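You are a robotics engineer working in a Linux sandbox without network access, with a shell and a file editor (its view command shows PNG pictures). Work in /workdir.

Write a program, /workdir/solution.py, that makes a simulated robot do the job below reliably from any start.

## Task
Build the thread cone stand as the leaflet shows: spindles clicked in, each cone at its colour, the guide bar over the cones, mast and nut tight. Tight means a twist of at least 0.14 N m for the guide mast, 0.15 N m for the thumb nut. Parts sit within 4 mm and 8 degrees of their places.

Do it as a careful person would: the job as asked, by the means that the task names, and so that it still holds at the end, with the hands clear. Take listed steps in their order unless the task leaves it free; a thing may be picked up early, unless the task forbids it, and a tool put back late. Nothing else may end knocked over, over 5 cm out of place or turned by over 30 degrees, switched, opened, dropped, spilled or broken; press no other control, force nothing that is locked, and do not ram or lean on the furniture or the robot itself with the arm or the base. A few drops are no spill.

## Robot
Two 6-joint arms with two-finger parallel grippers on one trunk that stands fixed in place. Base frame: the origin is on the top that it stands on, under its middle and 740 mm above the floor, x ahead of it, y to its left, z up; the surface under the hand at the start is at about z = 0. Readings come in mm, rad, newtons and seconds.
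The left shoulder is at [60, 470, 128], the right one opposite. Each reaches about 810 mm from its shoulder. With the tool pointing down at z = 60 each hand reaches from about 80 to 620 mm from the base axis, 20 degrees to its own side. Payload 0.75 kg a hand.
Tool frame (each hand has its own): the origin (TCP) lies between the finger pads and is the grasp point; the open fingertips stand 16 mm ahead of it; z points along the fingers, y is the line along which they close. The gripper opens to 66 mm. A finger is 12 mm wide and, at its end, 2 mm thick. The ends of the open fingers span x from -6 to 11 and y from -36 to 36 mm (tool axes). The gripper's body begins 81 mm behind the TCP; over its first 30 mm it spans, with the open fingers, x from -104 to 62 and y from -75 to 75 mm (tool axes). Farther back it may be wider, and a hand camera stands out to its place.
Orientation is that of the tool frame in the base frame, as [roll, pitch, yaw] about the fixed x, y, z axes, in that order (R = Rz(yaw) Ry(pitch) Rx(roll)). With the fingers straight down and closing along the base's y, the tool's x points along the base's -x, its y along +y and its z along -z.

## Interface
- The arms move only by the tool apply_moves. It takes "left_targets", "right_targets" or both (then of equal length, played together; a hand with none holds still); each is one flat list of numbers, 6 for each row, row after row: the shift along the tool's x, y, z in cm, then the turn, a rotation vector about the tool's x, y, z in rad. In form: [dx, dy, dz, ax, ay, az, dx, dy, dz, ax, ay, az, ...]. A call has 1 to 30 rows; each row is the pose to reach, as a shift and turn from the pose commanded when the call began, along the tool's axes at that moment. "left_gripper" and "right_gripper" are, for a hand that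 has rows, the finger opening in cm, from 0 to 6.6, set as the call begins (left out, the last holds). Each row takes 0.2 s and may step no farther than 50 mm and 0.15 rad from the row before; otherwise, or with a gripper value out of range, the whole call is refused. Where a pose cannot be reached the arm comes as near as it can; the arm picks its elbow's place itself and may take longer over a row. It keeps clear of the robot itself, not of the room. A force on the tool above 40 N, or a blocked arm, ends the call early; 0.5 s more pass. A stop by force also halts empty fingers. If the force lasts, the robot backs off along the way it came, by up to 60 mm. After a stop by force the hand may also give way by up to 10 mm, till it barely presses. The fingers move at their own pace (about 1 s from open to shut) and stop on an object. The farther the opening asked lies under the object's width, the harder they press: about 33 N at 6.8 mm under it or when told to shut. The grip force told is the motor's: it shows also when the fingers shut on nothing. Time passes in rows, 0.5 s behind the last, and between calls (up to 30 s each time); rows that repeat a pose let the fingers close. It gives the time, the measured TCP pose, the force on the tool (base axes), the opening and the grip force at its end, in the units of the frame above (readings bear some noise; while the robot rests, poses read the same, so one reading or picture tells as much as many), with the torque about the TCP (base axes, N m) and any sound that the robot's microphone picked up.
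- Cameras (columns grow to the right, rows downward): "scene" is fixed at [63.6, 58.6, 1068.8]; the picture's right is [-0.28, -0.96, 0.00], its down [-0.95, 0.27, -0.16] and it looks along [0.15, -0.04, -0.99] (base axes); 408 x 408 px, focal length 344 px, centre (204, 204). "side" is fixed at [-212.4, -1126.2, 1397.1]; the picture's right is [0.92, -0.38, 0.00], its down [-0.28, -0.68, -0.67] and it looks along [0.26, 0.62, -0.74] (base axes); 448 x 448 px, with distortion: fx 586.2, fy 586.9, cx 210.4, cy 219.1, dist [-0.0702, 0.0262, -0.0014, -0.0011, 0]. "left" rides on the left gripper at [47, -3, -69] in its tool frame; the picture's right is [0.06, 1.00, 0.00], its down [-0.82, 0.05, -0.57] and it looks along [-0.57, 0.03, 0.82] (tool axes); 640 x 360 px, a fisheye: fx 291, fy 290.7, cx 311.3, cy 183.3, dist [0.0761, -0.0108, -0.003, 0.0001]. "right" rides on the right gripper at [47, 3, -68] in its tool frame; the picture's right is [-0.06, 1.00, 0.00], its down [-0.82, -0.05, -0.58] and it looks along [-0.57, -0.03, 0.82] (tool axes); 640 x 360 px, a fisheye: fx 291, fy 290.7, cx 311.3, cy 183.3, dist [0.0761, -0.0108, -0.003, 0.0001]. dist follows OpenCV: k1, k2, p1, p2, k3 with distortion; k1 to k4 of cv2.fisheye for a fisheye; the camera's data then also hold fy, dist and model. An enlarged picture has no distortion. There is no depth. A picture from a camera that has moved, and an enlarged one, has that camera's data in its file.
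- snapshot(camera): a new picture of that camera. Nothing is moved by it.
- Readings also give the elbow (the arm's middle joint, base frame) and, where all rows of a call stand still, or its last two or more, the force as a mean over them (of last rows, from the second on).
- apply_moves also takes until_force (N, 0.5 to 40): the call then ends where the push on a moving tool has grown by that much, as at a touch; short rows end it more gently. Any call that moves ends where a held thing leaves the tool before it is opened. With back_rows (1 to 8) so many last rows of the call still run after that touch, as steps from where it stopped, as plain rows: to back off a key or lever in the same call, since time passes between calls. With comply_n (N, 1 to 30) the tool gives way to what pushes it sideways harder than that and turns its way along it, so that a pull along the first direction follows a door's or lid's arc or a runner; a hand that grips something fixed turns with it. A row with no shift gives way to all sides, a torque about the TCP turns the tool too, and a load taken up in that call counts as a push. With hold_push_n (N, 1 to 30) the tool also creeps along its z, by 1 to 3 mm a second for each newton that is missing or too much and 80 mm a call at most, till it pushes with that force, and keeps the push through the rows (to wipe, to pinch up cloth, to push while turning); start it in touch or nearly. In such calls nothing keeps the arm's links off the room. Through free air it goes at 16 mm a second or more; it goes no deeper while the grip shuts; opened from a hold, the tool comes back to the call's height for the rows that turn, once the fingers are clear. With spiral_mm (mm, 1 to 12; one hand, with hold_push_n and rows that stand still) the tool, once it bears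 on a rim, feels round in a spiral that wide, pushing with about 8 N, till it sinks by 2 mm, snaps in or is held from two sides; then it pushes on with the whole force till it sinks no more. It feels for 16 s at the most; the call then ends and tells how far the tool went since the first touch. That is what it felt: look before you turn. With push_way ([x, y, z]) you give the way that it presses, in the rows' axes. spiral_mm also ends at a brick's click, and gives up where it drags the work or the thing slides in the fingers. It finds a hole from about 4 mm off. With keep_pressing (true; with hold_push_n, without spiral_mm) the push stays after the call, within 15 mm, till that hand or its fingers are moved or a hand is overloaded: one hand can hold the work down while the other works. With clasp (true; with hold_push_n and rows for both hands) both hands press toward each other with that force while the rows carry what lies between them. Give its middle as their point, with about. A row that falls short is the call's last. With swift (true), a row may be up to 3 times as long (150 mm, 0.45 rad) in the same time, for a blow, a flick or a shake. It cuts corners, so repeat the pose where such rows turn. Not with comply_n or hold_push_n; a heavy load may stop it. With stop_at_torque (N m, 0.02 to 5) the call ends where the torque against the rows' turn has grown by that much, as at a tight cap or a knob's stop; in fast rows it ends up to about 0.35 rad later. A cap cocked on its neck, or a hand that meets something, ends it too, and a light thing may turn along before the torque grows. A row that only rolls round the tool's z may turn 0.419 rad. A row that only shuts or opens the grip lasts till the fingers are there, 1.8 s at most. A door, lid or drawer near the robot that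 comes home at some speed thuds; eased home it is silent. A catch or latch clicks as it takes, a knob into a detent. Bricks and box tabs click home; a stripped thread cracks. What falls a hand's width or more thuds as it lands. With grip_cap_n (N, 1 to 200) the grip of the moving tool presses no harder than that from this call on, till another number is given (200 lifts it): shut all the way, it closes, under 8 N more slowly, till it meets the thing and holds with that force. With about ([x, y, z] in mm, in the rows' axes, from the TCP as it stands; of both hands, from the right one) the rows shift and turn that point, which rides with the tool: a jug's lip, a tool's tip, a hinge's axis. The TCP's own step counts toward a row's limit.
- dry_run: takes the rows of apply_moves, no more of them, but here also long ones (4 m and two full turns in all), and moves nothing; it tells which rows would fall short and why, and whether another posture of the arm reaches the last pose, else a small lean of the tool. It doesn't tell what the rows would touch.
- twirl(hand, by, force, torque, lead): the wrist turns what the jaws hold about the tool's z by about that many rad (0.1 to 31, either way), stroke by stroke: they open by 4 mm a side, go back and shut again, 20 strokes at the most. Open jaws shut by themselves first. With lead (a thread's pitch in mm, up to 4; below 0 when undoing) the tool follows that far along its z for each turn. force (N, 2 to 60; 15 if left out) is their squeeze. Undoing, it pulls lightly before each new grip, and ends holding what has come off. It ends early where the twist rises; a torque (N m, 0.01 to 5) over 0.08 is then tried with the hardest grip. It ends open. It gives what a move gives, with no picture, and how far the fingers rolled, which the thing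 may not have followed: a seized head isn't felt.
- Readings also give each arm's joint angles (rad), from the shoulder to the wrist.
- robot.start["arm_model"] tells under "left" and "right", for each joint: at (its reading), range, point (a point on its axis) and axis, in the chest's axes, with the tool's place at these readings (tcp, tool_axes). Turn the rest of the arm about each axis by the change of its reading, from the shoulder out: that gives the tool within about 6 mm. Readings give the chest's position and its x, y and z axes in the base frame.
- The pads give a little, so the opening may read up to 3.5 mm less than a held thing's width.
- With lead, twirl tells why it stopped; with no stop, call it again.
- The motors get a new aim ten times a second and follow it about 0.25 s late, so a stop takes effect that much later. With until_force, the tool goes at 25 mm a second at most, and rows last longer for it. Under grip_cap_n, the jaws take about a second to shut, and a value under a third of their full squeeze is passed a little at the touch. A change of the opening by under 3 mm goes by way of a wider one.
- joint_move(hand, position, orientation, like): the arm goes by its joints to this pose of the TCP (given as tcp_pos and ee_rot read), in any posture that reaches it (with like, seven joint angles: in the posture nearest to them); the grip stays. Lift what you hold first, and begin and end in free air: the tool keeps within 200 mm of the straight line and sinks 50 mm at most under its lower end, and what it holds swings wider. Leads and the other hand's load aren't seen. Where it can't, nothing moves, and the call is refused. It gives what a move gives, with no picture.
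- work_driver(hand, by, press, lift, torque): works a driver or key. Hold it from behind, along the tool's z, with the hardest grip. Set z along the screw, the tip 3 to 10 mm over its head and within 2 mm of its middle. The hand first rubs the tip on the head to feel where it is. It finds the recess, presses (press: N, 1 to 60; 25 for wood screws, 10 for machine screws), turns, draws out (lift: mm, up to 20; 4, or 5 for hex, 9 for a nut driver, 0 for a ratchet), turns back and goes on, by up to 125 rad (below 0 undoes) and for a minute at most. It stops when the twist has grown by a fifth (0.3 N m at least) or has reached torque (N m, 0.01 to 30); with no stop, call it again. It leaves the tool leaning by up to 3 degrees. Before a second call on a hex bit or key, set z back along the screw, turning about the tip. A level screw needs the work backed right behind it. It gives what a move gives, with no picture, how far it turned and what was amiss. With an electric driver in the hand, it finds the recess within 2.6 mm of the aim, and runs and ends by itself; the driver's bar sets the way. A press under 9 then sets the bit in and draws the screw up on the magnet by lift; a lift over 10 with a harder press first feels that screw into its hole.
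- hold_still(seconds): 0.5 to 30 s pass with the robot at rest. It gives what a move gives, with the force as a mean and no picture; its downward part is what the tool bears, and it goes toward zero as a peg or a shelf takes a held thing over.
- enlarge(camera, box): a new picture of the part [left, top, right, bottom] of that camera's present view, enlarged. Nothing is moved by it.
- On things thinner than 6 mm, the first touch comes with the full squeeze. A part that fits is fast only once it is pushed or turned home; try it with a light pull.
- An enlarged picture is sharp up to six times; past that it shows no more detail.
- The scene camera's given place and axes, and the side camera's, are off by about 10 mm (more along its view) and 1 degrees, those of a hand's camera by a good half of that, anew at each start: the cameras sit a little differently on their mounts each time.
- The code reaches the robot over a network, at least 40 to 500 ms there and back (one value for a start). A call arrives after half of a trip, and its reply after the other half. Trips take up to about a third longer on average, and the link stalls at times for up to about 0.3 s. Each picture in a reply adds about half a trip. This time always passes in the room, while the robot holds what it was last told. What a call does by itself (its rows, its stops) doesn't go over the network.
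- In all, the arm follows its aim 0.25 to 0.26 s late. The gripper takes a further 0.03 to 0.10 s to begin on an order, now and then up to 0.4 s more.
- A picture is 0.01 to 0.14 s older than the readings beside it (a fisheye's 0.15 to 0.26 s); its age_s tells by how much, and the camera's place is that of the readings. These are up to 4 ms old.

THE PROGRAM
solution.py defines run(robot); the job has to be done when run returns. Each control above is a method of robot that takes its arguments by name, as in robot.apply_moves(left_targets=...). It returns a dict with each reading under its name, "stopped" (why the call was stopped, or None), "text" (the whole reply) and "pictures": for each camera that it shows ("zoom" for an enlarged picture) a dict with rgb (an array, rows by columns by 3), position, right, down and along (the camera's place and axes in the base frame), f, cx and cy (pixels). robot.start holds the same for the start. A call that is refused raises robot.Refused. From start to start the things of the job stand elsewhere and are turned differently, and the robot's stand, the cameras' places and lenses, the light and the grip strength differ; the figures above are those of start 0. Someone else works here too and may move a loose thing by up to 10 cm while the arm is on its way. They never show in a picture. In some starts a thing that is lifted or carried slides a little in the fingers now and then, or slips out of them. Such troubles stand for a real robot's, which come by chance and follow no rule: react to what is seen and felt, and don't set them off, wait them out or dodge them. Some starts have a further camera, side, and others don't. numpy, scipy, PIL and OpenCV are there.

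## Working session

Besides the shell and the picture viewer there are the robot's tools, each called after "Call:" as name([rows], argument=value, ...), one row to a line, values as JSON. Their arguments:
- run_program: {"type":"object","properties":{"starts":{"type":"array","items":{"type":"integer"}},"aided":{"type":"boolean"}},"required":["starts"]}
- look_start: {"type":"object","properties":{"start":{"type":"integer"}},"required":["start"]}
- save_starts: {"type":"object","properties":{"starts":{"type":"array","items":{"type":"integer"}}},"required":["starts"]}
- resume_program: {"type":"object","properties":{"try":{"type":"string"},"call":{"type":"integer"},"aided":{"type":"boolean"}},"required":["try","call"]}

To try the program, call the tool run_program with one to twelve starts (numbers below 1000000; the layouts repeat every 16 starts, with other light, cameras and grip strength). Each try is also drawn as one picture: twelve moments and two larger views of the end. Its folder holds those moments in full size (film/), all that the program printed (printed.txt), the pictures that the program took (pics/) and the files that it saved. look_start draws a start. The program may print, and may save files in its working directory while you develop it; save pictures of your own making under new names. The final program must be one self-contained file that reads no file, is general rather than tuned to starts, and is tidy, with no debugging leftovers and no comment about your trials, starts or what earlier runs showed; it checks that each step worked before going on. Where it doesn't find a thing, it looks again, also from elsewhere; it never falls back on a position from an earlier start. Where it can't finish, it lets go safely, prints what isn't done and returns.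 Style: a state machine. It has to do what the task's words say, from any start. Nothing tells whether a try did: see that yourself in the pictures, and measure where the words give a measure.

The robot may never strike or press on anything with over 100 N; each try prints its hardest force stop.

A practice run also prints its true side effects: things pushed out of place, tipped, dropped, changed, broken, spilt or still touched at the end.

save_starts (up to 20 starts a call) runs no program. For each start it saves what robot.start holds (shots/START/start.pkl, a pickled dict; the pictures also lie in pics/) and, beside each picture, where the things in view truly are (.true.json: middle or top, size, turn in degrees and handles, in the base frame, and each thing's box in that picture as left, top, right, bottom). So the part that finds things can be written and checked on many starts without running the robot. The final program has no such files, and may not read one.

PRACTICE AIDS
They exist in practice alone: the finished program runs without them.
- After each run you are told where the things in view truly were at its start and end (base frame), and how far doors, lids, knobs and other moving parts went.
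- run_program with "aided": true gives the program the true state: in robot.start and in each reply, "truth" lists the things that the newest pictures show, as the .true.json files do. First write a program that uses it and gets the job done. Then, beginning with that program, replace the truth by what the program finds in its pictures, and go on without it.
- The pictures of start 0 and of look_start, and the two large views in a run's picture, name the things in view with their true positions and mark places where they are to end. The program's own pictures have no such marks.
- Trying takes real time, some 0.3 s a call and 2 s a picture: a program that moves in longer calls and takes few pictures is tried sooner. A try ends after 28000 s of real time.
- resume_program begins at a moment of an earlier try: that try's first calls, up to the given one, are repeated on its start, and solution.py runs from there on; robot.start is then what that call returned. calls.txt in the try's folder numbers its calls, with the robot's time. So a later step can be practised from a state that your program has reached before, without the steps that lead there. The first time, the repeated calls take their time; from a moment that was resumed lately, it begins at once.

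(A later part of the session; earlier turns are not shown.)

```bash
cd /workdir && cat src/d_locate.py src/e_fingers.py src/f_room.py
```

```text
# ---------------------------------------------------------------- locating a camera by the base and the mat

class Edges:
    """Short straight edge pieces. Seen from above, each is brighter to the left of its run."""

    def __init__(self, lines):
        pieces = []
        for a, b, kind, channel, step in lines:
            a, b = np.array(a, float), np.array(b, float)
            n = max(1, round(length(b - a) / step))
            pieces += [(a + (b - a) * (i + 0.1) / n, a + (b - a) * (i + 0.9) / n, kind, channel) for i in range(n)]
        self.a, self.b, self.kind, self.channel = (np.array(column) for column in zip(*pieces))


def outline(x0, x1, y0, y1, z, inset=0.0):
    """The four sides of a rectangle, counter-clockwise, each shortened by inset at both ends."""
    corners = np.array([(x1, y0, z), (x1, y1, z), (x0, y1, z), (x0, y0, z)], float)
    sides = zip(corners, np.roll(corners, -1, 0))
    return [(a + unit(b - a) * inset, b - unit(b - a) * inset) for a, b in sides]


def base_edges():
    lines = [(a, b, "base", 1, 14) for a, b in outline(-BASE_HALF[0], BASE_HALF[0], -BASE_HALF[1], BASE_HALF[1], BASE_TOP)]
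    lines += [(a, b, "label", -1, 12) for y in SEATS for a, b in outline(-44.4, -31.6, y - 19.4, y + 19.4, BASE_TOP, 2.5)]
    return Edges(lines)


def mat_edges():
    lines = [(b, a, "mat", 0, 20) for a, b in outline(-149.0, 149.0, -398.4, 398.4, MAT_TOP)]
    lines += [((x, -380, MAT_TOP), (x, 380, MAT_TOP), "grid", 1, 20) for x in (np.arange(14) - 6.5) * 19.96]
    lines += [((-130, y, MAT_TOP), (130, y, MAT_TOP), "grid", 1, 20) for y in np.arange(-19, 20) * 19.975]
    return Edges(lines)


def base_picture(per_mm, margin=20):
    """The base from above as logarithmic colours; the labels are left blank, their frames drawn."""
    k = 8
    half = BASE_HALF + margin
    image = np.full((int(2 * half[0] * k), int(2 * half[1] * k), 3), (68, 84, 68), np.float32)

    def paint(x0, x1, y0, y1, colour):
        image[int((x0 + half[0]) * k):int((x1 + half[0]) * k), int((y0 + half[1]) * k):int((y1 + half[1]) * k)] = colour

    paint(-BASE_HALF[0], BASE_HALF[0], -BASE_HALF[1], BASE_HALF[1], BASE_COLOUR)
    for y, colour in zip(SEATS, THREAD_COLOURS.values()):
        paint(-45, -31, y - 20, y + 20, (215, 205, 185))
        paint(-44.3, -31.7, y - 19.3, y + 19.3, colour)
        cv2.circle(image, (int((y + half[1]) * k), int(half[0] * k)), int(3.3 * k), (35, 42, 35), -1)
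    image = cv2.resize(image, None, fx=per_mm / k, fy=per_mm / k, interpolation=cv2.INTER_AREA)
    return np.log(cv2.GaussianBlur(image, (0, 0), max(0.7, 0.6 * per_mm)) + 20)


def cells(half, per_mm):
    return (np.arange(int(round(2 * half * per_mm))) + 0.5) / per_mm - half


class Bench:
    """The mat and the stand's base. Their edges tell where a camera truly is."""

    MARKS = ([(0, y, 9, 9) for y in SEATS] + [(-38, y + end, 11, 12) for y in SEATS for end in (-16, 16)]
             + [(x, y, 12, 12) for x in (-50, 50) for y in (-155, 155)])

    def __init__(self):
        self.base = self.mat = None
        self.base_edges, self.mat_edges = base_edges(), mat_edges()
        self.pictures = {per_mm: base_picture(per_mm) for per_mm in (0.25, 1, 2)}

    def search_base(self, view, around, reach, angles):
        """The best match for the whole base near a flat pose, and its score."""
        best = (-1.0, around)
        x, y = cells(BASE_HALF[0] + 20 + reach, 0.25), cells(BASE_HALF[1] + 20 + reach, 0.25)
        for angle in angles:
            T = around @ flat_pose(0, 0, angle)
            image = np.log(view.from_above(shifted(T, BASE_TOP * UP), x, y)[0] + 20)
            match = cv2.matchTemplate(image, self.pictures[0.25], cv2.TM_CCOEFF_NORMED)
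            i, j = np.unravel_index(match.argmax(), match.shape)
            if match[i, j] > best[0]:
                best = (match[i, j], T @ flat_pose(4 * i - reach, 4 * j - reach, 0))
        return best

    def marks(self, view, base, reach, per_mm):
        """Holes, label ends and corners of the base that show clearly: their places and pixels."""
        top = shifted(base, BASE_TOP * UP)
        half = (BASE_HALF + 20).astype(int)
        image = np.log(view.from_above(top, cells(half[0] + reach, per_mm), cells(half[1] + reach, per_mm))[0] + 20)
        places, pixels = [], []
        for x, y, a, b in self.MARKS:
            r0, r1, c0, c1 = np.array([x - a + half[0], x + a + half[0], y - b + half[1], y + b + half[1]]).astype(int) * per_mm
            extra = 2 * reach * per_mm
            match = cv2.matchTemplate(image[r0:r1 + extra, c0:c1 + extra], self.pictures[per_mm][r0:r1, c0:c1],
                                      cv2.TM_CCOEFF_NORMED)
            i, j = np.unravel_index(match.argmax(), match.shape)
            if match[i, j] > 0.78 and 0 < i < extra and 0 < j < extra:
                found = np.array([i + summit(*match[i - 1:i + 2, j]), j + summit(*match[i, j - 1:j + 2])]) / per_mm - reach
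                places.append((x, y, BASE_TOP))
                pixels.append(view.project(carry(top, [x + found[0], y + found[1], 0])))
        return np.array(places).reshape(-1, 3), np.array(pixels).reshape(-1, 2)

    def fit_marks(self, view, spread):
        """Moves the view onto the base's marks, from up to a few centimetres off."""
        prior, x = view.T, np.zeros(6)
        for reach, per_mm, noise in ((24, 1, 3.0), (8, 2, 1.0)):
            places, pixels = self.marks(view, self.base, reach, per_mm)
            if len(places) < 5:
                view.T = prior
                return False
            points = carry(self.base, places)
            x = least_squares(lambda x: np.r_[(view.project(points, nudged(prior, x)) - pixels).ravel() / noise, x / spread],
                              x, loss="cauchy", x_scale=spread).x
            view.T = nudged(prior, x)
        return True

    def base_colour(self, view):
        """The base's colour in this picture, as a logarithm; from the mat if the base is out of view."""
        for T, points, gain in ((self.base, grid(span(25, 6) + 8, span(145, 10), [BASE_TOP]), 1.0),
                                (self.mat, grid(span(140, 10), span(390, 10), [MAT_TOP]), BASE_COLOUR / MAT_COLOUR)):
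            if T is None:
                continue
            uv = view.project(carry(T, points))
            colours = sample(view.rgb, uv[view.inside(uv, 2)]) + 2
            green = colours[(colours[:, 1] > 1.03 * colours[:, 0]) & (colours[:, 1] > 35)]
            if len(green) > 25:
                green = green[green[:, 1] > 0.75 * np.percentile(green[:, 1], 90 if T is self.base else 55)]
                return np.log(np.median(green, 0) * gain)
        return np.log(BASE_COLOUR)

    def measure(self, view, T, edges, reach, reference):
        """Where the edge pieces show: their middles, the pixels found and the normals in the picture."""
        run = np.linspace(0, 1, 11)[None, :, None]
        points = carry(T, edges.a[:, None] * (1 - run) + edges.b[:, None] * run)
        middles, uv = points[:, 5], view.project(points)
        sight = unit(middles - view.eye)
        is_grid = edges.kind == "grid"
        usable = view.inside(uv, reach + 4).all(1) & (sight @ view.T[:3, 2] > 0.3) & (sight[:, 2] < -0.3)
        usable &= length(uv[:, -1] - uv[:, 0]) > np.where(is_grid, 10, 4)
        for height in (0, BASE_TOP - MAT_TOP):
            local = carry(inverse(self.base), middles + sight * height / np.minimum(sight[:, 2:], -0.1))
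            usable &= ~(is_grid & (np.abs(local[:, :2]) < BASE_HALF + 8).all(1))
        middles, uv, kind, channel = middles[usable], uv[usable], edges.kind[usable], edges.channel[usable]
        rows = np.arange(len(uv))
        normals = unit(uv[:, -1] - uv[:, 0]) @ np.array([[0.0, -1.0], [1.0, 0.0]])
        if not len(rows):
            return middles, uv[:, 5], normals
        offsets = span(reach + 4, 0.5)
        patches = sample(view.rgb, uv[:, :, None] + normals[:, None, None] * offsets[:, None])
        profiles = patches.mean(1)
        slopes = 2 * gaussian_filter1d(profiles, 1.6, axis=1, order=1)
        ridges = -4 * gaussian_filter1d(profiles[..., 1], 2.0, axis=1, order=2, truncate=6)
        inward = profiles[:, -3:].mean(1) - profiles[:, :3].mean(1)
        response = np.select([kind[:, None] == "grid", kind[:, None] == "label"],
                             [ridges, (slopes * unit(inward)[:, None]).sum(-1)], slopes[rows, :, channel])
        j = response[:, 8:-8].argmax(1) + 8
        before, peak, after = response[rows, j - 1], response[rows, j], response[rows, j + 1]
        found = uv[:, 5] + normals * (offsets[j] + 0.5 * summit(before, peak, after))[:, None]
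        right, left = (np.log(profiles[rows, j + side] + 2) - reference for side in (-6, 6))
        even = np.all([patches[rows, :, j + side, 1].std(1) < 0.1 * profiles[rows, j + side, 1] for side in (-6, 6)], 0)

        def green(colour, darkest, brightest):
            return (colour[:, 1] - colour[:, 0] > -0.05) & (colour[:, 1] > darkest) & (colour[:, 1] < brightest)

        fits = np.select(
            [kind == "base", kind == "mat", kind == "grid"],
            [green(left, -0.4, 0.3) & green(right, -1.2, -0.2) & even,
             green(right, -1.1, -0.3) & (left[:, 0] - right[:, 0] > 0.3) & even,
             green(left, -1.1, -0.3) & green(right, -1.1, -0.3) & even & (np.abs(left - right)[:, 1] < 0.04) & (peak > 0.6)],
            green(right, -0.4, 0.3) & even & (peak > 10))
        good = fits & (peak > before) & (peak >= after)
        return middles[good], found[good], normals[good]

    def fit_edges(self, view, doubt, base_doubt=0.05, reaches=(7, 4, 2.5)):
        """Refines the view's pose from a prediction with covariance doubt. The base may have slid
        on the mat by base_doubt (mm). Gives the information gained, the base's pose and the number
        of pieces that agree on the base and on the mat."""
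        prior, base_prior, x = view.T, self.base, np.zeros(9)
        firmness = block_diag(np.linalg.inv(doubt), np.diag(np.array([base_doubt, base_doubt, base_doubt / 150]) ** -2.0))
        steps = np.diag([1e-2] * 3 + [1e-5] * 3 + [1e-2, 1e-2, 1e-5])
        base = base_prior
        for reach in reaches:
            reference = self.base_colour(view)
            sets = [self.measure(view, base, self.base_edges, reach, reference)]
            if self.mat is not None:
                sets.append(self.measure(view, self.mat, self.mat_edges, reach, reference))
            points, found, normals = (np.concatenate(column) for column in zip(*sets))
            on_base = np.arange(len(points)) < len(sets[0][0])
            local = carry(inverse(base), points)

            def misfits(x):
                now = np.where(on_base[:, None], carry(base_prior @ flat_pose(*x[6:]), local), points)
                return ((view.project(now, nudged(prior, x[:6])) - found) * normals).sum(1)

            r = misfits(x)
            J = np.stack([(misfits(x + step) - r) / step.max() for step in steps], 1)
            noise = np.where(on_base, 0.7, 1.0) * max(0.16 * reach, 0.4)
            change, trust = np.zeros(9), np.ones(len(r))
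            for _ in range(10):
                weighted = J * (trust / noise ** 2)[:, None]
                change = -np.linalg.solve(weighted.T @ J + firmness, weighted.T @ r + firmness @ x)
                trust = 1 / (1 + ((r + J @ change) / (2 * noise)) ** 2) ** 2
            x = x + change
            view.T, base = nudged(prior, x[:6]), base_prior @ flat_pose(*x[6:])
        agree = trust > 0.4
        return (weighted.T @ J)[:6, :6], base, int((agree & on_base).sum()), int((agree & ~on_base).sum())

    def find_mat(self, view):
        """The mat's pose from the outline of the green area round the base."""
        x, y = cells(440, 0.5), cells(640, 0.5)
        image, shown = view.from_above(shifted(self.base, MAT_TOP * UP), x, y)
        colour = np.log(cv2.GaussianBlur(image, (0, 0), 1) + 2) - self.base_colour(view)
        green = shown & (colour[..., 1] - colour[..., 0] > -0.04) & (colour[..., 1] > -1.1)
        green = cv2.morphologyEx(green.astype(np.uint8), cv2.MORPH_OPEN, np.ones((5, 5), np.uint8))
        count, labels, stats, _ = cv2.connectedComponentsWithStats(green)
        if count < 2:
            return None
        i, j = np.nonzero(labels == 1 + stats[1:, cv2.CC_STAT_AREA].argmax())
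        middle, sides, angle = cv2.minAreaRect(np.c_[x[i], y[j]].astype(np.float32))
        if abs(max(sides) - 2 * MAT_HALF[1]) > 30 or abs(min(sides) - 2 * MAT_HALF[0]) > 25:
            return None
        yaw = (np.radians(angle) + (np.pi / 2 if sides[0] > sides[1] else 0) + np.pi / 2) % np.pi - np.pi / 2
        return self.base @ flat_pose(*middle, yaw)


# ---------------------------------------------------------------- locating a hand's camera by its own fingers

FINGER_OUTLINE = np.array([(14.6, 15.0, -15.0), (8.7, 1.4, 15.3), (8.55, -0.1, 15.4), (-1.3, -0.1, 15.2), (-23.2, 6.0, -45.0)])


def finger_points(opening):
    """Points on the outline of both fingers, and for each a neighbour to whose right the finger lies."""
    points, neighbours = [], []
    for side in (-1, 1):
        corners = (FINGER_OUTLINE + [0, opening / 2, 0]) * [1, side, 1]
        for k, count in ((0, 10), (2, 5), (3, 14)):
            a, b = corners[k], corners[k + 1]
            run = a + (b - a) * np.linspace(0.2, 0.85, count)[:, None]
            points.append(run)
            neighbours.append(run - side * unit(b - a))
    return np.concatenate(points), np.concatenate(neighbours)


def fit_mount(calibration, shots):
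    """Teaches the calibration the camera's place on the hand, from (view, opening) pairs."""
    prior, x = calibration.mount(), np.zeros(6)
    spread = np.r_[[4.0] * 3, [0.03] * 3]
    for reach in (20, 10, 4, 2):
        found = []
        for view, opening in shots:
            points, neighbours = finger_points(opening)
            uv = view.project(points, nudged(prior, x))
            normals = unit(view.project(neighbours, nudged(prior, x)) - uv) @ np.array([[0.0, -1.0], [1.0, 0.0]])
            offsets = span(reach + 3, 0.5)
            profiles = sample(view.rgb, uv[:, None] + normals[:, None] * offsets[:, None]).mean(-1)
            slopes = gaussian_filter1d(profiles, 1.6, axis=1, order=1)
            dark = np.percentile(view.rgb.mean(-1), 12) + 14
            j = (slopes[:, 6:-6] * (profiles[:, :-12] < dark)).argmax(1) + 6
            rows = np.arange(len(j))
            good = (slopes[rows, j] > 2) & (profiles[rows, j - 6] < dark) & view.inside(uv, reach)
            shift = offsets[j] + 0.5 * summit(*(slopes[rows, j + k] for k in (-1, 0, 1)))
            found.append((view, points[good], (uv + normals * shift[:, None])[good], normals[good]))

        def misfits(x):
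            rows = [((view.project(points, nudged(prior, x)) - pixels) * normals).sum(1) for view, points, pixels, normals in found]
            return np.r_[np.concatenate(rows) / max(0.15 * reach, 0.4), x / spread]

        fit = least_squares(misfits, x, loss="cauchy", x_scale=spread)
        x = fit.x
    if (np.abs(fit.fun) < 2).sum() < 25 * len(shots):
        raise Trouble("the fingers do not show clearly")
    calibration.learn_mount(nudged(prior, x), fit.jac.T @ fit.jac)


# ---------------------------------------------------------------- keeping clear of things

def block(T, half, round_=False):
    """An obstacle: a box, or a cylinder along z, with its middle at T."""
    return inverse(T), np.array(half, float), round_


def post(x, y, radius, top):
    return block(flat_pose(x, y, 0, top / 2), (radius, radius, top / 2), True)


def hand_balls(opening):
    """Balls (x, y, z, radius) that fill the hand, with some margin everywhere but at the fingertips."""
    balls = []
    for z in (14, 10, 5, -2, -10, -20, -32, -45, -55, -68):
        back, front, inner, outer = (np.interp(-z, (-15, 15, 45, 55, 68), values) for values in
                                     ((-1.5, -12, -23, -26, -17), (8.7, 15, 26, 31, 24), (0, 3, 6, 7, 7), (1.5, 15, 27, 28, 28)))
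        radius = 0.55 * (outer - inner)
        balls += [(x, side * (opening + inner + outer) / 2, z, radius)
                  for x in np.linspace(back + 0.8 * radius, front - 0.8 * radius, 4) for side in (-1, 1)]
    balls += [(x, y, -91, 17) for x in (-6, 21) for y in np.linspace(-63, 63, 8)]
    balls += [(40, 0, -81, 16), (54, 0, -81, 16), (-26, -12, -98, 13), (-26, 12, -98, 13)]
    balls += [(x, y, z + 0.4 * (-90 - x), 22) for x in (-90, -57) for y in (-11, 11) for z in (-124, -152, -180)]
    balls += [(0, 0, z, 38) for z in (-135, -165, -200)]
    balls = np.array(balls, float)
    balls[:, 3] += np.clip((5 - balls[:, 2]) / 15, 0, 3)
    return balls


def gaps(blocks, balls):
    """The least distance to any block for each set of balls (..., n, 4)."""
    points, radii = balls[..., :3].reshape(-1, 3).astype(np.float32), balls[..., 3].ravel()
    least = np.full(len(points), 60.0)
    for T, half, round_ in blocks:
        local = np.abs(points @ T[:3, :3].T.astype(np.float32) + T[:3, 3].astype(np.float32))
        near = np.nonzero((local[:, 0] < half[0] + 90) & (local[:, 1] < half[1] + 90) & (local[:, 2] < half[2] + 90))[0]
        out = local[near] - half
        if round_:
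            out = np.c_[np.hypot(local[near, 0], local[near, 1]) - half[0], out[:, 2]]
        distance = length(np.maximum(out, 0)) + np.minimum(out.max(1, initial=-1e9), 0)
        least[near] = np.minimum(least[near], distance - radii[near])
    return least.reshape(balls.shape[:-1]).min(-1)


def placed(T, balls):
    points = carry(T, balls[:, :3])
    return np.concatenate([points, np.broadcast_to(balls[:, 3:], points.shape[:-1] + (1,))], -1)


class Mover:
    """Plans free ways for one arm among a list of blocks."""

    def __init__(self, arm, blocks, opening, load=None):
        self.arm, self.blocks = arm, blocks
        self.balls = hand_balls(opening) if load is None else np.r_[hand_balls(opening), load]

    def body(self, q):
        """Balls that fill the hand, its load and the forearm in these postures."""
        _, elbow, wrist = self.arm.linkage.forward(q + self.arm.calibration.theta[:6])
        fore = elbow[..., None, :] + (wrist - elbow)[..., None, :] * np.linspace(0, 0.9, 7)[:, None]
        fore = np.concatenate([fore + self.arm.calibration.theta[10:13], np.full(fore.shape[:-1] + (1,), 45.0)], -1)
        return np.concatenate([placed(self.arm.tool_at(q), self.balls), fore], -2)

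    def clearance(self, q):
        return gaps(self.blocks, self.body(q))

    def rate(self, poses, least=0.8):
        """A cost for each of n short runs of poses (n, k, 4, 4); infinite if it is out of reach or blocked."""
        q = self.arm.posture(poses)
        reached = (self.arm.linkage.slack(q).min(1) > 0.07) & (np.abs(np.diff(q, axis=1)).max((1, 2), initial=0) < 0.7)
        room = np.full(len(q), -np.inf)
        if reached.any():
            room[reached] = self.clearance(q[reached]).min(1)
        _, _, elbow, roll, pitch, spin = np.moveaxis(np.abs(q), -1, 0)
        strain = 25 * np.maximum(1.15 - elbow, 0) + 4 * roll + 25 * np.maximum(0.6 - pitch, 0) + 5 * np.maximum(spin - 2.4, 0)
        return np.where(room > least, strain.max(1) + 60 / (2 + np.clip(room, 0, 25)), np.inf)

    def between(self, a, b, step=14.0):
        """Postures from a (left out) to b, about step apart."""
        probe = self.arm.linkage.forward(a + (b - a) * np.linspace(0, 1, 6)[:, None])[0]
        extremes = self.balls[np.r_[self.balls[:, :3].argmin(0), self.balls[:, :3].argmax(0)], :3]
        way = length(np.diff(carry(probe, extremes), axis=0)).max(1).sum()
        count = int(max(way / step, np.abs(b - a).max() / (step / 220))) + 1
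        return a + (b - a) * (np.arange(1, count + 1) / count)[:, None]

    def raised(self, q, height, inward=0.0, back=0.0):
        T = backed(self.arm.linkage.forward(q)[0], back)
        toward = unit((self.arm.linkage.shoulder - T[:3, 3]) * [1, 1, 0])
        lifted = self.arm.linkage.backward(shifted(T, height * UP + inward * toward))
        lifted[2] = max(lifted[2], self.arm.linkage.crank + 0.25)
        return np.clip(lifted, *(self.arm.linkage.limits + [0.05, -0.05]).T)

    def route(self, goal):
        """Corner postures of a free way to the goal; near its ends the margin shrinks to what is there."""
        ends = np.array([self.arm.q, goal])
        poses, room = self.arm.linkage.forward(ends)[0], self.clearance(ends)
        lifts = [(0, 0, 0), (30, 0, 0), (65, 0, 0), (0, 0, 60), (65, 40, 0), (110, 0, 0), (60, 0, 70), (110, 70, 0),
                 (160, 40, 0), (160, 120, 0), (120, 40, 80), (220, 150, 0)]
        stops = [[[q] if not any(lift) else [q, self.raised(q, *lift)] for lift in lifts] for q in ends]
        for q, choices in zip(ends, stops):
            choices += [[q, self.raised(q, *first), self.raised(q, *lifts[-1])] for first in lifts[2:6]]
        ways = [first + second[::-1] for first in stops[0] for second in stops[1]]
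        ways.sort(key=lambda way: length(np.diff(self.arm.linkage.forward(np.array(way))[0][:, :3, 3], axis=0)).sum()
                  + 40 * len(way) + 30 * np.abs(np.diff(way, axis=0))[:, 3:].max(1).sum())
        legs = {}

        def free(a, b, margin):
            key = (a.tobytes(), b.tobytes())
            if key not in legs:
                path = self.between(a, b)
                away = difference(self.arm.linkage.forward(path)[0][:, None], poses)
                legs[key] = self.clearance(path), length(away[..., :3]) + 100 * length(away[..., 3:])
            clearance, away = legs[key]
            return (clearance > np.minimum((room - 2 + 0.006 * margin * away).min(1), margin)).all()

        for margin in (22, 13, 7):
            for way in ways:
                pairs = list(zip(way, way[1:]))
                if all(free(a, b, margin) for a, b in pairs[:1] + pairs[:0:-1]):
                    return way
        raise Trouble(f"the {self.arm.side} arm finds no free way")

    def go(self, goal, grip=None, pace=40.0):
        """Travels to a posture, slowly where things are near, and pauses at the corners."""
        corners, rows = self.route(goal), []
        for a, b in zip(corners, corners[1:]):
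            fine = self.between(a, b, 4.0)
            speed = np.clip(self.clearance(fine), 10, pace)
            speed = np.minimum(speed, 12 + 2.5 * np.minimum(np.arange(len(fine)), np.arange(len(fine))[::-1]))
            clock = np.floor(np.cumsum(4.0 / speed))
            rows += list(fine[:-1][np.diff(clock) > 0]) + [b, b]
        self.arm.follow(rows, grip)
```

```bash
cd /workdir && cat src/g_shapes.py src/h_layout.py
```

```text
# ---------------------------------------------------------------- shapes, and fitting them to pictures

class Solid:
    """A shape that stands on its origin. It looks the same after each of its turns about z."""

    def __init__(self, radius, height, turns):
        self.radius, self.height = radius, height
        self.middle, self.reach = UP * height / 2, np.hypot(radius, height / 2)
        self.turns = pose(about(2, turns))

    def resting(self, x, y, level, azimuth=0.0, tilt=0.0):
        """Its pose on a level surface with its middle over x, y and its top tilted toward the azimuth."""
        R = about(2, azimuth) @ about(1, tilt)
        return pose(R, np.r_[np.array([x, y]) - (R @ self.middle)[:2], level - (self.corners @ R[2]).min()])

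    def apart(self, A, B):
        """How far the solid's ends lie apart in two poses."""
        return length(carry(A, self.ends) - carry(B, self.ends)).max(-1)


class Slab(Solid):
    """A box that is long in y, with rings (y, radius) drawn on its top."""

    def __init__(self, width, long, height, rings=()):
        super().__init__(np.hypot(width, long) / 2, height, [0, np.pi])
        self.half, self.rings = np.array([width, long, height]) / 2, rings
        self.corners = self.middle + grid(*[(-1, 1)] * 3) * self.half
        self.ends = np.array([(0, -long / 2, 0), (0, long / 2, 0), (0, 0, height)], float)

    def radius_at(self, z):
        return self.half[0] + 0 * z

    def outline(self, eye):
        points, tangents, contour = [], [], []
        seen = np.sign(eye - self.middle) * (np.abs(eye - self.middle) > self.half)
        for along in range(3):
            i, j = (along + 1) % 3, (along + 2) % 3
            count = int(np.clip(2 * self.half[along] / 2.5, 2, 44))
            for a, b in grid((-1, 1), (-1, 1)):
                if seen[i] == a or seen[j] == b:
                    run = np.zeros((count, 3))
                    run[:, along], run[:, i], run[:, j] = cells(1, count / 2), a, b
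                    points.append(self.middle + run * self.half), tangents.append(np.eye(3)[along] + 0 * run)
                    contour.append(np.full(count, (seen[i] == a) != (seen[j] == b)))
        for y, radius in self.rings if eye[2] > self.height + 0.2 * length(eye) else ():
            radial = ring(16)
            points.append(radius * radial + (0, y, self.height)), tangents.append(np.cross(UP, radial))
            contour.append(np.ones(16, bool))
        return (np.concatenate(column) for column in (points, tangents, contour))

    def hides(self, eye, points, margin=0.0):
        sight = unit(eye - points) + 1e-9
        low, high = ((self.middle + side * (self.half + margin) - points) / sight for side in (-1, 1))
        enters, leaves = np.minimum(low, high).max(1), np.maximum(low, high).min(1)
        return (leaves > np.maximum(enters, 0.7)) & (enters < length(eye - points))

    def blocks(self, T):
        return [block(T @ pose(p=self.middle), self.half)]

    def balls(self):
        radius = 1.2 * self.half[2]
        spots = grid(np.array([-1, 1]) * (self.half[0] - 0.7 * radius), span(self.half[1] - radius, 12), [self.half[2]])
        return np.c_[spots, np.full(len(spots), radius)]


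def ring(count):
    angles = np.linspace(0, 2 * np.pi, int(count), endpoint=False)
    return np.c_[np.cos(angles), np.sin(angles), 0 * angles]


class Round(Solid):
    """A solid of revolution about z. The profile (radius, z) runs from the foot to the top."""

    def __init__(self, profile, bores=(), cuts=(), crease=0.85):
        self.profile = np.array([(0, profile[0][1]), *profile, (0, profile[-1][1])], float)
        super().__init__(*self.profile.max(0), np.arange(36) * np.pi / 18)
        self.bores, self.crease = bores, crease
        self.corners = np.array([(side * radius, 0, z) for radius, z in self.profile for side in (-1, 1)])
        self.ends = np.outer([0, self.height], UP)
        self.cuts = (0, *cuts, self.height)
        run = unit(np.diff(self.profile, axis=0))
        self.normals = np.c_[run[:, 1], -run[:, 0]]

    def radius_at(self, z):
        return np.interp(z, self.profile[:, 1] + 1e-4 * np.arange(len(self.profile)), self.profile[:, 0])

    def holds(self, points, margin=0.0):
        z = points[..., 2]
        within = np.hypot(points[..., 0], points[..., 1]) < self.radius_at(np.clip(z, 0.01, self.height - 0.01)) + margin
        return within & (z > -margin) & (z < self.height + margin)

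    def outline(self, eye):
        """Points of the edges that may show from the eye, their tangents, and whether they lie on the contour."""
        points, tangents, contour = [], [], []

        def facing(k, radial, point):
            return ((eye - point) * (self.normals[k, 0] * radial + self.normals[k, 1] * UP)).sum(-1) > 0

        for k, (radius, z) in enumerate(self.profile[1:-1]):
            radial = ring(np.clip(2.2 * radius, 12, 36))
            circle = radius * radial + z * UP
            below, above = facing(k, radial, circle), facing(k + 1, radial, circle)
            convex = self.normals[k, 0] * self.normals[k + 1, 1] > self.normals[k, 1] * self.normals[k + 1, 0]
            shown = (below != above) & convex | below & above & (self.normals[k] @ self.normals[k + 1] < self.crease)
            points.append(circle[shown]), tangents.append(np.cross(UP, radial[shown])), contour.append((below != above)[shown])
        for radius, z in self.bores:
            if (eye[2] - z) * (1 if z else -1) > 0.25 * length(eye):
                radial = ring(np.clip(2.2 * radius, 12, 36))
                points.append(radius * radial + z * UP), tangents.append(np.cross(UP, radial)), contour.append(radial[:, 0] > 2)
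        for (r0, z0), (r1, z1), (outward, upward) in zip(self.profile, self.profile[1:], self.normals):
            cosine = (outward * r0 + upward * (z0 - eye[2])) / max(outward * np.hypot(eye[0], eye[1]), 1e-9)
            if z1 - z0 > 2.5 and abs(cosine) < 0.97:
                count = int(np.clip((z1 - z0) / 3.5, 2, 16))
                share = (np.arange(count)[:, None] + 0.5) / count
                for angle in np.arctan2(eye[1], eye[0]) + np.arccos(cosine) * np.array([-1, 1]):
                    radial = np.array([np.cos(angle), np.sin(angle), 0])
                    a, b = r0 * radial + z0 * UP, r1 * radial + z1 * UP
                    points.append(a + (b - a) * share), tangents.append(unit(b - a) + 0 * share), contour.append(share[:, 0] > 0)
        points, tangents, contour = (np.concatenate(column) for column in (points, tangents, contour))
        shown = ~self.hides(eye, points, -0.25)
        return points[shown], tangents[shown], contour[shown]

    def hides(self, eye, points, margin=0.0):
        """Whether the solid stands between the eye and the points."""
        sight = unit(eye - points)
        beyond = np.maximum(((self.middle - points) * sight).sum(-1) - self.reach, 0)
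        steps = np.minimum(beyond[:, None] + np.linspace(0.7, 2 * self.reach, 70), length(eye - points)[:, None])
        return self.holds(points[:, None] + sight[:, None] * steps[..., None], margin).any(1)

    def blocks(self, T):
        """Cylinders that cover the solid."""
        levels = self.cuts
        radii = [self.radius_at(np.linspace(a + 0.1, b - 0.1, 12)).max() for a, b in zip(levels, levels[1:])]
        return [block(T @ pose(p=(0, 0, (a + b) / 2)), (r, r, (b - a) / 2), True) for a, b, r in zip(levels, levels[1:], radii)]

    def balls(self):
        """Small balls on the surface, for keeping the part clear of others while it is carried."""
        levels = np.linspace(3, self.height - 3, int(self.height / max(7, 0.6 * self.radius)) + 2)
        if self.radius < 4:
            return np.array([(0, 0, z, self.radius) for z in levels])
        return np.array([((r - 3) * np.cos(a), (r - 3) * np.sin(a), z, 3) for z, r in zip(levels, self.radius_at(levels))
                         for a in np.linspace(0, 2 * np.pi, int(4 + r / 2.5), endpoint=False)])


def fingers_hide(tool, opening, eye, points, margin=1.2):
    """Whether a finger stands between the eye and the points (all in the world)."""
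    eye, points = carry(inverse(tool), eye), carry(inverse(tool), points)
    z = np.linspace(15.4 + margin, -60, 52)
    share = (z - eye[2]) / np.maximum(points[:, 2:] - eye[2], 1e-6)
    x, y = (eye[k] + (points[:, k:k + 1] - eye[k]) * share for k in (0, 1))
    depth = np.maximum(15.4 - z, 0)
    return ((share > 0) & (share < 1) & (x > -1.3 - 0.365 * depth - margin) & (x < 8.7 + 0.2 * depth + margin)
            & (np.abs(y) > opening / 2 + 0.1 * depth - margin) & (np.abs(y) < opening / 2 + 1.4 + 0.45 * depth + margin)).any(1)


def edge_field(view, blur):
    """How clearly and in what direction (doubled angle) the picture has an edge near each pixel."""
    if "edges" not in view.cache:
        image = cv2.GaussianBlur(np.log(view.rgb + 25), (0, 0), 1.1)
        gx, gy = cv2.Sobel(image, -1, 1, 0, ksize=3) / 8, cv2.Sobel(image, -1, 0, 1, ksize=3) / 8
        field = np.dstack([(gx * gx - gy * gy).mean(-1), 2 * (gx * gy).mean(-1)])
        strength = length(field)
        nearby = cv2.dilate(strength, np.ones((5, 5), np.uint8))
        view.cache["edges"] = (field / (nearby + 0.008 ** 2)[..., None]).astype(np.float32)
    blur = round(float(blur), 1)
    if blur not in view.cache:
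        view.cache[blur] = cv2.GaussianBlur(view.cache["edges"], (0, 0), blur) * np.float32(np.hypot(blur, 0.9) / 0.9)
    return view.cache[blur]


class Sighting:
    """The edges of a shape at about the pose T as one view would show them."""

    def __init__(self, shape, T, view):
        self.view = view
        self.points, self.tangents, self.contour = shape.outline(carry(inverse(T), view.eye))
        world = carry(T, self.points)
        shown = view.inside(view.project(world), 3) & ~view.hidden(world)
        self.points, self.tangents, self.contour = self.points[shown], self.tangents[shown], self.contour[shown]
        self.weights = np.where(self.contour, 1.0, 0.6)
        self.scale = view.scale(np.median(world[shown], 0) if shown.any() else T[:3, 3])
        self.along = unit(view.project(carry(T, self.points + 0.1 * self.tangents)) - view.project(carry(T, self.points)))
        self.normals = self.along @ np.array([[0.0, -1.0], [1.0, 0.0]])

    def likeness(self, poses, blur):
        """The weighted count of edges that show, for each of many poses."""
        uv = self.view.project(carry(poses, self.points))
        field = sample(edge_field(self.view, np.clip(blur * self.scale, 0.8, 9)), uv)
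        nx, ny = self.normals.T
        return (np.minimum(field[..., 0] * (nx * nx - ny * ny) + field[..., 1] * 2 * nx * ny, 1) * self.view.inside(uv)) @ self.weights

    def measure(self, T, reach):
        """The pixel of the likeliest edge for each point, and how clear that edge is (0 to 1)."""
        uv = self.view.project(carry(T, self.points))
        reach = np.clip(reach * self.scale, 1.5, 25)
        offsets, rows = span(reach + 3, 0.5), np.arange(len(uv))
        strips = uv[:, None, None] + self.normals[:, None, None] * offsets[:, None, None] + self.along[:, None, None] * span(2, 1)[:, None]
        profiles = sample(self.view.rgb, strips).mean(2)
        slopes = 2 * length(gaussian_filter1d(profiles, 2.0, axis=1, order=1)) / (length(profiles) + 43)
        clear = slopes / (slopes + 0.012)
        peaks = (slopes > np.roll(slopes, 1, 1)) & (slopes >= np.roll(slopes, -1, 1)) & (np.abs(offsets) <= reach)
        merit = clear * peaks * np.exp(-0.7 * (offsets / reach) ** 2)
        j = merit[:, 1:-1].argmax(1) + 1
        shift = offsets[j] + 0.5 * summit(*(slopes[rows, j + k] for k in (-1, 0, 1)))
        return uv + self.normals * shift[:, None], np.clip(2.2 * clear[rows, j] - 0.35, 0, 1) * peaks[rows, j]


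def freedom(T, pivot, shifts=(), turns=()):
    """Columns of likely nudges of T: the given shifts, and the given turns about the pivot."""
    return np.array([np.r_[shift, 0, 0, 0] for shift in shifts] + [np.r_[np.cross(w, T[:3, 3] - pivot), w] for w in turns]).T


def polish(shape, T, prior, spread, views, reaches):
    """Fits the outline from the pose T. Gives the pose, the share of edges that agree, and what doubt remains."""
    u = np.linalg.lstsq(spread, difference(T, prior), rcond=None)[0]
    for reach in reaches:
        T = nudged(prior, spread @ u)
        sightings = [sighting for sighting in (Sighting(shape, T, view) for view in views) if len(sighting.points) > 5]
        if not sightings:
            return prior, 0.0, spread
        poses = nudged(prior, (u + 1e-3 * np.r_[np.zeros((1, len(u))), np.eye(len(u))]) @ spread.T)
        columns = []
        for sighting in sightings:
            pixels, clear = sighting.measure(T, reach)
            misfit = ((sighting.view.project(carry(poses, sighting.points)) - pixels) * sighting.normals).sum(-1)
            columns.append((misfit.T / max(0.3 * reach * sighting.scale, 0.5), clear * sighting.weights, sighting.weights))
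        misfit, clear, weights = (np.concatenate(column) for column in zip(*columns))
        r, J = misfit[:, 0], (misfit[:, 1:] - misfit[:, :1]) / 1e-3
        change, trust = np.zeros(len(u)), clear
        for _ in range(8):
            H = 0.3 * (J.T * trust) @ J + np.eye(len(u))
            change = -np.linalg.solve(H, 0.3 * (J.T * trust) @ r + u)
            trust = clear / (1 + ((r + J @ change) / 2) ** 2) ** 2
        u = u + change
    return nudged(prior, spread @ u), trust.sum() / max(weights.sum(), 25), spread @ np.linalg.cholesky(np.linalg.inv(H))


def fit_shape(shape, prior, spread, views, draws=1500):
    """The pose of a shape near the prior, within the freedom given by the columns of spread."""
    sightings = [sighting for sighting in (Sighting(shape, prior, view) for view in views) if len(sighting.points) > 5]
    if not sightings:
        return prior, 0.0, spread
    dice = np.random.default_rng(0)
    wander = shape.apart(nudged(prior, spread.T), prior).max()
    pool, width = np.zeros((1, spread.shape[1])), 1.2
    for blur in (0.3 * wander, 0.15 * wander, 0.07 * wander):
        u = np.r_[pool, pool[dice.integers(len(pool), size=draws)] + width * dice.standard_normal((draws, spread.shape[1]))]
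        poses = nudged(prior, u @ spread.T)
        merit = sum(sighting.likeness(poses, blur) for sighting in sightings) - 0.3 * (u ** 2).sum(1)
        pool, width = u[np.argsort(-merit)[:25]], width * 0.35
    starts = []
    for T in nudged(prior, pool @ spread.T):
        if all(shape.apart(T, other) > 1.5 for other in starts):
            starts.append(T)
    fits = [polish(shape, T, prior, spread, views, (1.6, 0.9, 0.5, 0.3)) for T in starts[:3]]
    return max(fits, key=lambda fit: fit[1])


MAST = Round([(12.5, 0), (12.5, 28), (6, 32), (6, 130), (11.9, 130), (11.9, 150), (3, 150), (3, 165.5), (2, 167)], [(5, 0)], (32, 130, 150))
SPINDLE = Round([(2, 0), (3, 1.2), (3, 78.8), (2, 80)])
ADAPTER = Round([(17, 0), (17, 8), (13, 8), (9.9, 34)], [(3.6, 34)], (8, 21))
CONE = Round([(17.5, 0), (17.5, 5), (21, 5), (23.5, 10), (17.5, 68), (15.2, 72), (9, 72), (8, 82)], [(14, 0), (4.3, 82)],
             (30, 50, 72), 0.3)
NUT = Round([(13.8, 0), (13.8, 13), (12, 16)])
BAR = Slab(20, 264, 9, [(0, 3.5)] + [(y, 6) for y in SEATS])
RACK = Slab(28, 171, 20, [(y, 4) for y in RACK_HOLES])
BASE = Slab(*2 * BASE_HALF, BASE_TOP)
STUD = Round([(4, 0), (4, 9.5), (3, 11)])


# ---------------------------------------------------------------- the parts and where they are

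PAD = np.array([1.5, 0.0, 6.0])
TIP_CORNERS = np.array([(-1.3, 0.0, 15.3), (8.6, 0.0, 15.3)])
BACK_OFF = 45.0


class Grasp:
    """A way to hold a part: the pads at a height on its axis, the fingers leaning off that axis.
    A bite limits how far the fingertips reach past the axis, for thin parts that lie."""

    def __init__(self, shape, height, lean, cost, bite=np.inf, pad=PAD):
        self.height, self.lean, self.cost = height, np.radians(lean), cost
        T = pose(DOWN @ about(1, -self.lean), height * UP) @ pose(p=-pad)
        forward = np.sign(T[0, 2])
        T[0, 3] -= forward * max((carry(T, TIP_CORNERS)[:, 0] * forward).max() - bite, 0)
        self.T = flat_pose(0, 0, np.pi / 2) @ T
        self.pad = carry(inverse(self.T), height * UP)
        self.width = 2 * shape.radius_at(np.clip(height + span(8, 1), 0.1, shape.height - 0.1)).max()
        self.opening = min(self.width + 18, 66.0)
        run = np.array([backed(self.T, distance) for distance in (0, 15, 30)])
        self.possible = gaps(shape.blocks(np.eye(4)), placed(run, hand_balls(self.opening))).min() > 1


class Kind:
    """One sort of part. Its foot meets the stand at the height entry and ends at the height rest."""

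    def __init__(self, name, shape, lying, balance, entry, rest, grasps, guide=None):
        self.name, self.shape, self.lying, self.balance = name, shape, np.radians(lying), balance
        self.entry, self.rest, self.guide = entry, rest, guide
        self.grasps = [grasp for grasp in (Grasp(shape, *style) for style in grasps) if grasp.possible]


def styles(height, costs, *more):
    return [(height, lean, cost, *more) for lean, cost in costs.items()]


ON_AXIS = np.array([0.0, 0.0, 6.0])
ANY_LEAN = {0: 2, 15: 0, 30: 1, 45: 4, 60: 9, -15: 3, -30: 5, -45: 7, -60: 12}
OVERTURNING = {lean: 10 for lean in (90, 120, 135, 150, -90, -120, -135, -150)}
KINDS = {kind.name: kind for kind in (
    Kind("mast", MAST, 90.3, 73, 36.0, BASE_TOP,
         styles(140, {0: 0, 15: 2, 30: 5, 45: 9, -15: 4}) + styles(85, {45: 12, 60: 12, -45: 14, -60: 14})),
    Kind("spindle", SPINDLE, 90, 40, BASE_TOP, 14.0,
         styles(54, {20: 2, 30: 0, 45: 3, 60: 8}) + styles(44, {35: 12, 45: 12, 60: 14, -45: 18}, 1.8)),
    Kind("adapter", ADAPTER, 105.3, 13, 94.0, BASE_TOP, styles(23, ANY_LEAN) + styles(16, OVERTURNING), "spindle"),
    Kind("cone", CONE, 95.9, 36, 94.0, 33.0, styles(56, ANY_LEAN) + styles(40, {45: 8, 60: 10, -45: 10, -60: 12, 90: 10})),
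    Kind("bar", BAR, 90, 4.5, 192.0, 175.0, styles(11.5, {0: 0}) + styles(12.5, {12: 3, -12: 3, 25: 8, -25: 8}), "mast"),
    Kind("nut", NUT, 90, 9, 192.0, 184.0,
         styles(12, {0: 0}, np.inf, ON_AXIS) + styles(11, {30: 20, 45: 20, -45: 20}) + styles(6, OVERTURNING), "mast"))}
KIT = {"mast": 1, "spindle": 4, "adapter": 4, "cone": 4, "bar": 1, "nut": 1}


class Part:
    """A part of the kit. Its pose T is None while it is lost; its seat is None while it is loose."""

    def __init__(self, kind, colour=None):
        self.kind, self.shape, self.colour = kind, kind.shape, colour
        self.T = self.seat = None
        self.doubt = 3.0
        self.failures = 0

    def __str__(self):
        return f"{self.colour} cone" if self.colour else self.kind.name


class Seat:
    """A place on the stand, with the part that has been put there."""

    def __init__(self, kind, y, colour=None):
        self.kind, self.y, self.colour = kind, y, colour
        self.part = None
        self.done = False

    def __str__(self):
        return f"{self.colour + ' ' if self.colour else ''}{self.kind.name}" + (f" at {self.y:+.0f} mm" if self.y else "")


class Layout(Bench):
    """All that is known to stand on the table."""

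    def __init__(self, shoulders):
        super().__init__()
        self.shoulders = shoulders
        self.parts = [Part(KINDS[name]) for name, count in KIT.items() if name != "cone" for _ in range(count)]
        self.parts += [Part(KINDS["cone"], colour) for colour in THREAD_COLOURS]
        self.seats = []
        self.rack = self.rests = None
        self.clutter = []

    def list_seats(self, colours):
        """The seats in the leaflet's order of steps; colours are those of the labels, by seat."""
        self.seats = [Seat(KINDS["mast"], 0)]
        self.seats += [Seat(KINDS[name], y) for name in ("spindle", "adapter") for y in sorted(SEATS)]
        self.seats += [Seat(KINDS["cone"], y, colours[y]) for y in sorted(SEATS, key=abs)]
        self.seats += [Seat(KINDS["bar"], 0), Seat(KINDS["nut"], 0)]

    def seat_pose(self, seat, z=None):
        return self.base @ pose(p=(0, seat.y, seat.kind.rest if z is None else z))

    def move_base(self, base):
        for part in self.parts:
            if part.seat:
                part.T = base @ inverse(self.base) @ part.T
        self.base = base

    def level(self, points):
        """The height of the surface under the points."""
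        on = [(np.abs(carry(inverse(T), points)[..., :2]) < half).all(-1) for T, half in ((self.base, BASE_HALF), (self.mat, MAT_HALF))]
        return np.select(on, [BASE_TOP, MAT_TOP], 0.0)

    def solids(self, but=None):
        solids = [(BASE, self.base), (STUD, shifted(self.base, BASE_TOP * UP))]
        solids += [(RACK, self.rack)] if self.rack is not None else []
        return solids + [(part.shape, part.T) for part in self.parts if part is not but and part.T is not None]

    def leaflet(self):
        """The leaflet leans back from just behind the mat."""
        foot = self.mat @ pose(about(1, np.radians(27)), (MAT_HALF[0] + 20, 0, 0))
        return block(foot @ pose(p=(150, 0, 150)), (150, 330, 170))

    def blocks(self, but=None):
        blocks = [block(flat_pose(0, 0, 0, -50), (3000, 3000, 50)), block(self.mat, (*MAT_HALF, MAT_TOP)),
                  self.leaflet(), post(0, 0, 40, 1200), post(0, 0, 75, 30)]
        for x, y, _ in self.shoulders:
            blocks += [post(x, y, 112, 25), post(x, y, 82, 90), post(x, y, 62, 165)]
        if self.rests is not None:
            blocks.append(block(self.rests, (21, 95, 10)))
        return blocks + self.clutter + [b for shape, T in self.solids(but) for b in shape.blocks(T)]


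# ---------------------------------------------------------------- choosing hands and grasps

class Transfer:
    """One hand takes a part to its seat or, if seat is None, to a resting pose on the way."""

    def __init__(self, hand, part, grasp, turn_, seat, goal):
        self.hand, self.part, self.grasp, self.seat, self.goal = hand, part, grasp, seat, goal
        self.grip = turn_ @ grasp.T


class Planner:
    """Finds grasps that are free both where a part is and where it goes."""

    def __init__(self, layout, hands):
        self.layout, self.hands = layout, hands

    def rate(self, hand, part, T, grasps, rises, blocks):
        """The least cost of each grasp with the part at T, and the part's turn that gives it."""
        costs, turns = np.full(len(grasps), np.inf), [None] * len(grasps)
        for k, grasp in enumerate(grasps):
            tools = T @ part.shape.turns @ grasp.T
            slant = np.abs(tools[:, 2, 1])
            usable = np.nonzero((tools[:, 2, 2] < -0.45) & (slant < 0.4))[0]
            if len(usable):
                runs = np.stack([tools, backed(tools, BACK_OFF)] + [shifted(tools, rise * UP) for rise in rises], 1)[usable]
                cost = Mover(hand, blocks, grasp.opening).rate(runs) + 40 * slant[usable]
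                costs[k] = cost.min() + 0.3 * abs(grasp.height - part.kind.balance) * np.sin(tilt_of(T))
                turns[k] = part.shape.turns[usable[cost.argmin()]]
        return costs, turns

    def at_rest(self, part, T):
        blocks = self.layout.blocks(part)
        return [self.rate(hand, part, T, part.kind.grasps, [30], blocks) for hand in self.hands]

    def at_seat(self, part, seat):
        kind, blocks = part.kind, self.layout.blocks(part)
        drop = kind.entry - kind.rest
        costs = [self.rate(hand, part, self.layout.seat_pose(seat), kind.grasps, [drop / 2, drop + 22], blocks)[0] for hand in self.hands]
        return np.array(costs) + np.array([np.inf if kind.name == "nut" and grasp.lean else 0 for grasp in kind.grasps])

    def best(self, part, picks, places, seat, goal):
        """The cheapest transfer, and its cost."""
        total = np.array([costs for costs, _ in picks]) + places + [grasp.cost for grasp in part.kind.grasps]
        if part.failures:
            total += np.random.default_rng(part.failures).uniform(0, 5 * min(part.failures, 4), total.shape)
        h, k = np.unravel_index(total.argmin(), total.shape)
        if not np.isfinite(total[h, k]):
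            return np.inf, None
        return total[h, k], Transfer(self.hands[h], part, part.kind.grasps[k], picks[h][1][k], seat, goal)

    def resting_poses(self, part, upright):
        """Free spots on the mat for setting the part down, those between the arms first."""
        layout = self.layout
        spots = carry(layout.mat, grid(span(120, 15), span(360, 20), [0.0]))
        blocks = layout.blocks(part)[2:]
        extent = part.shape.radius if upright else part.shape.reach
        room = gaps(blocks, np.c_[spots[:, :2], np.full((len(spots), 2), (20.0, 0.0))][:, None]) - extent
        room = np.minimum(room, (MAT_HALF - np.abs(carry(inverse(layout.mat), spots)[:, :2])).min(1) + 8 - extent)
        reach = np.max([length(spots[:, :2] - shoulder[:2]) for shoulder in layout.shoulders], 0)
        chosen = []
        for i in np.argsort(reach - 2 * np.minimum(room, 30)):
            if room[i] > 12 and len(chosen) < 7 and all(length(spots[i] - other) > 50 for other in chosen):
                chosen.append(spots[i])
        if upright:
            return [part.shape.resting(x, y, MAT_TOP) for x, y, _ in chosen]
        return [part.shape.resting(x, y, MAT_TOP, azimuth, part.kind.lying) for x, y, _ in chosen[:3]
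                for azimuth in np.arange(4) * np.pi / 2]

    def next_transfer(self, seats, parts):
        """The best transfer toward one of the seats, by way of a resting pose if there is no direct one."""
        pairs = [(seat, part) for seat in seats for part in parts if part.colour == seat.colour]
        picks = {part: self.at_rest(part, part.T) for part in {part for _, part in pairs}}
        places = {seat: self.at_seat(part, seat) for seat, part in dict(pairs).items()}
        options = []
        for seat, part in pairs:
            cost, transfer = self.best(part, picks[part], places[seat], seat, None)
            options.append((cost + 8 * seats.index(seat) + 10 * part.failures, transfer))
        cost, transfer = min(options, key=lambda option: option[0])
        if cost < 75:
            return transfer
        pairs.sort(key=lambda pair: np.min([costs for costs, _ in picks[pair[1]]]) + 10 * pair[1].failures)
        for seat, part in pairs[:4]:
            upright = tilt_of(part.T) < 2.3 and part.kind.name != "spindle"
            for T in self.resting_poses(part, upright):
                there = self.at_rest(part, T)
                first, relay = self.best(part, picks[part], np.array([costs for costs, _ in there]), None, T)
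                second = self.best(part, there, places[seat], seat, None)[0]
                if tilt_of(T) < tilt_of(part.T) - 1:
                    second = min(second, 150)
                options.append((max(first, second) + 25, relay))
            if min(cost for cost, _ in options) < 100:
                break
        cost, transfer = min(options, key=lambda option: option[0])
        if not np.isfinite(cost):
            raise Trouble(f"no hand can bring the {pairs[0][1]} to its seat")
        return transfer
```

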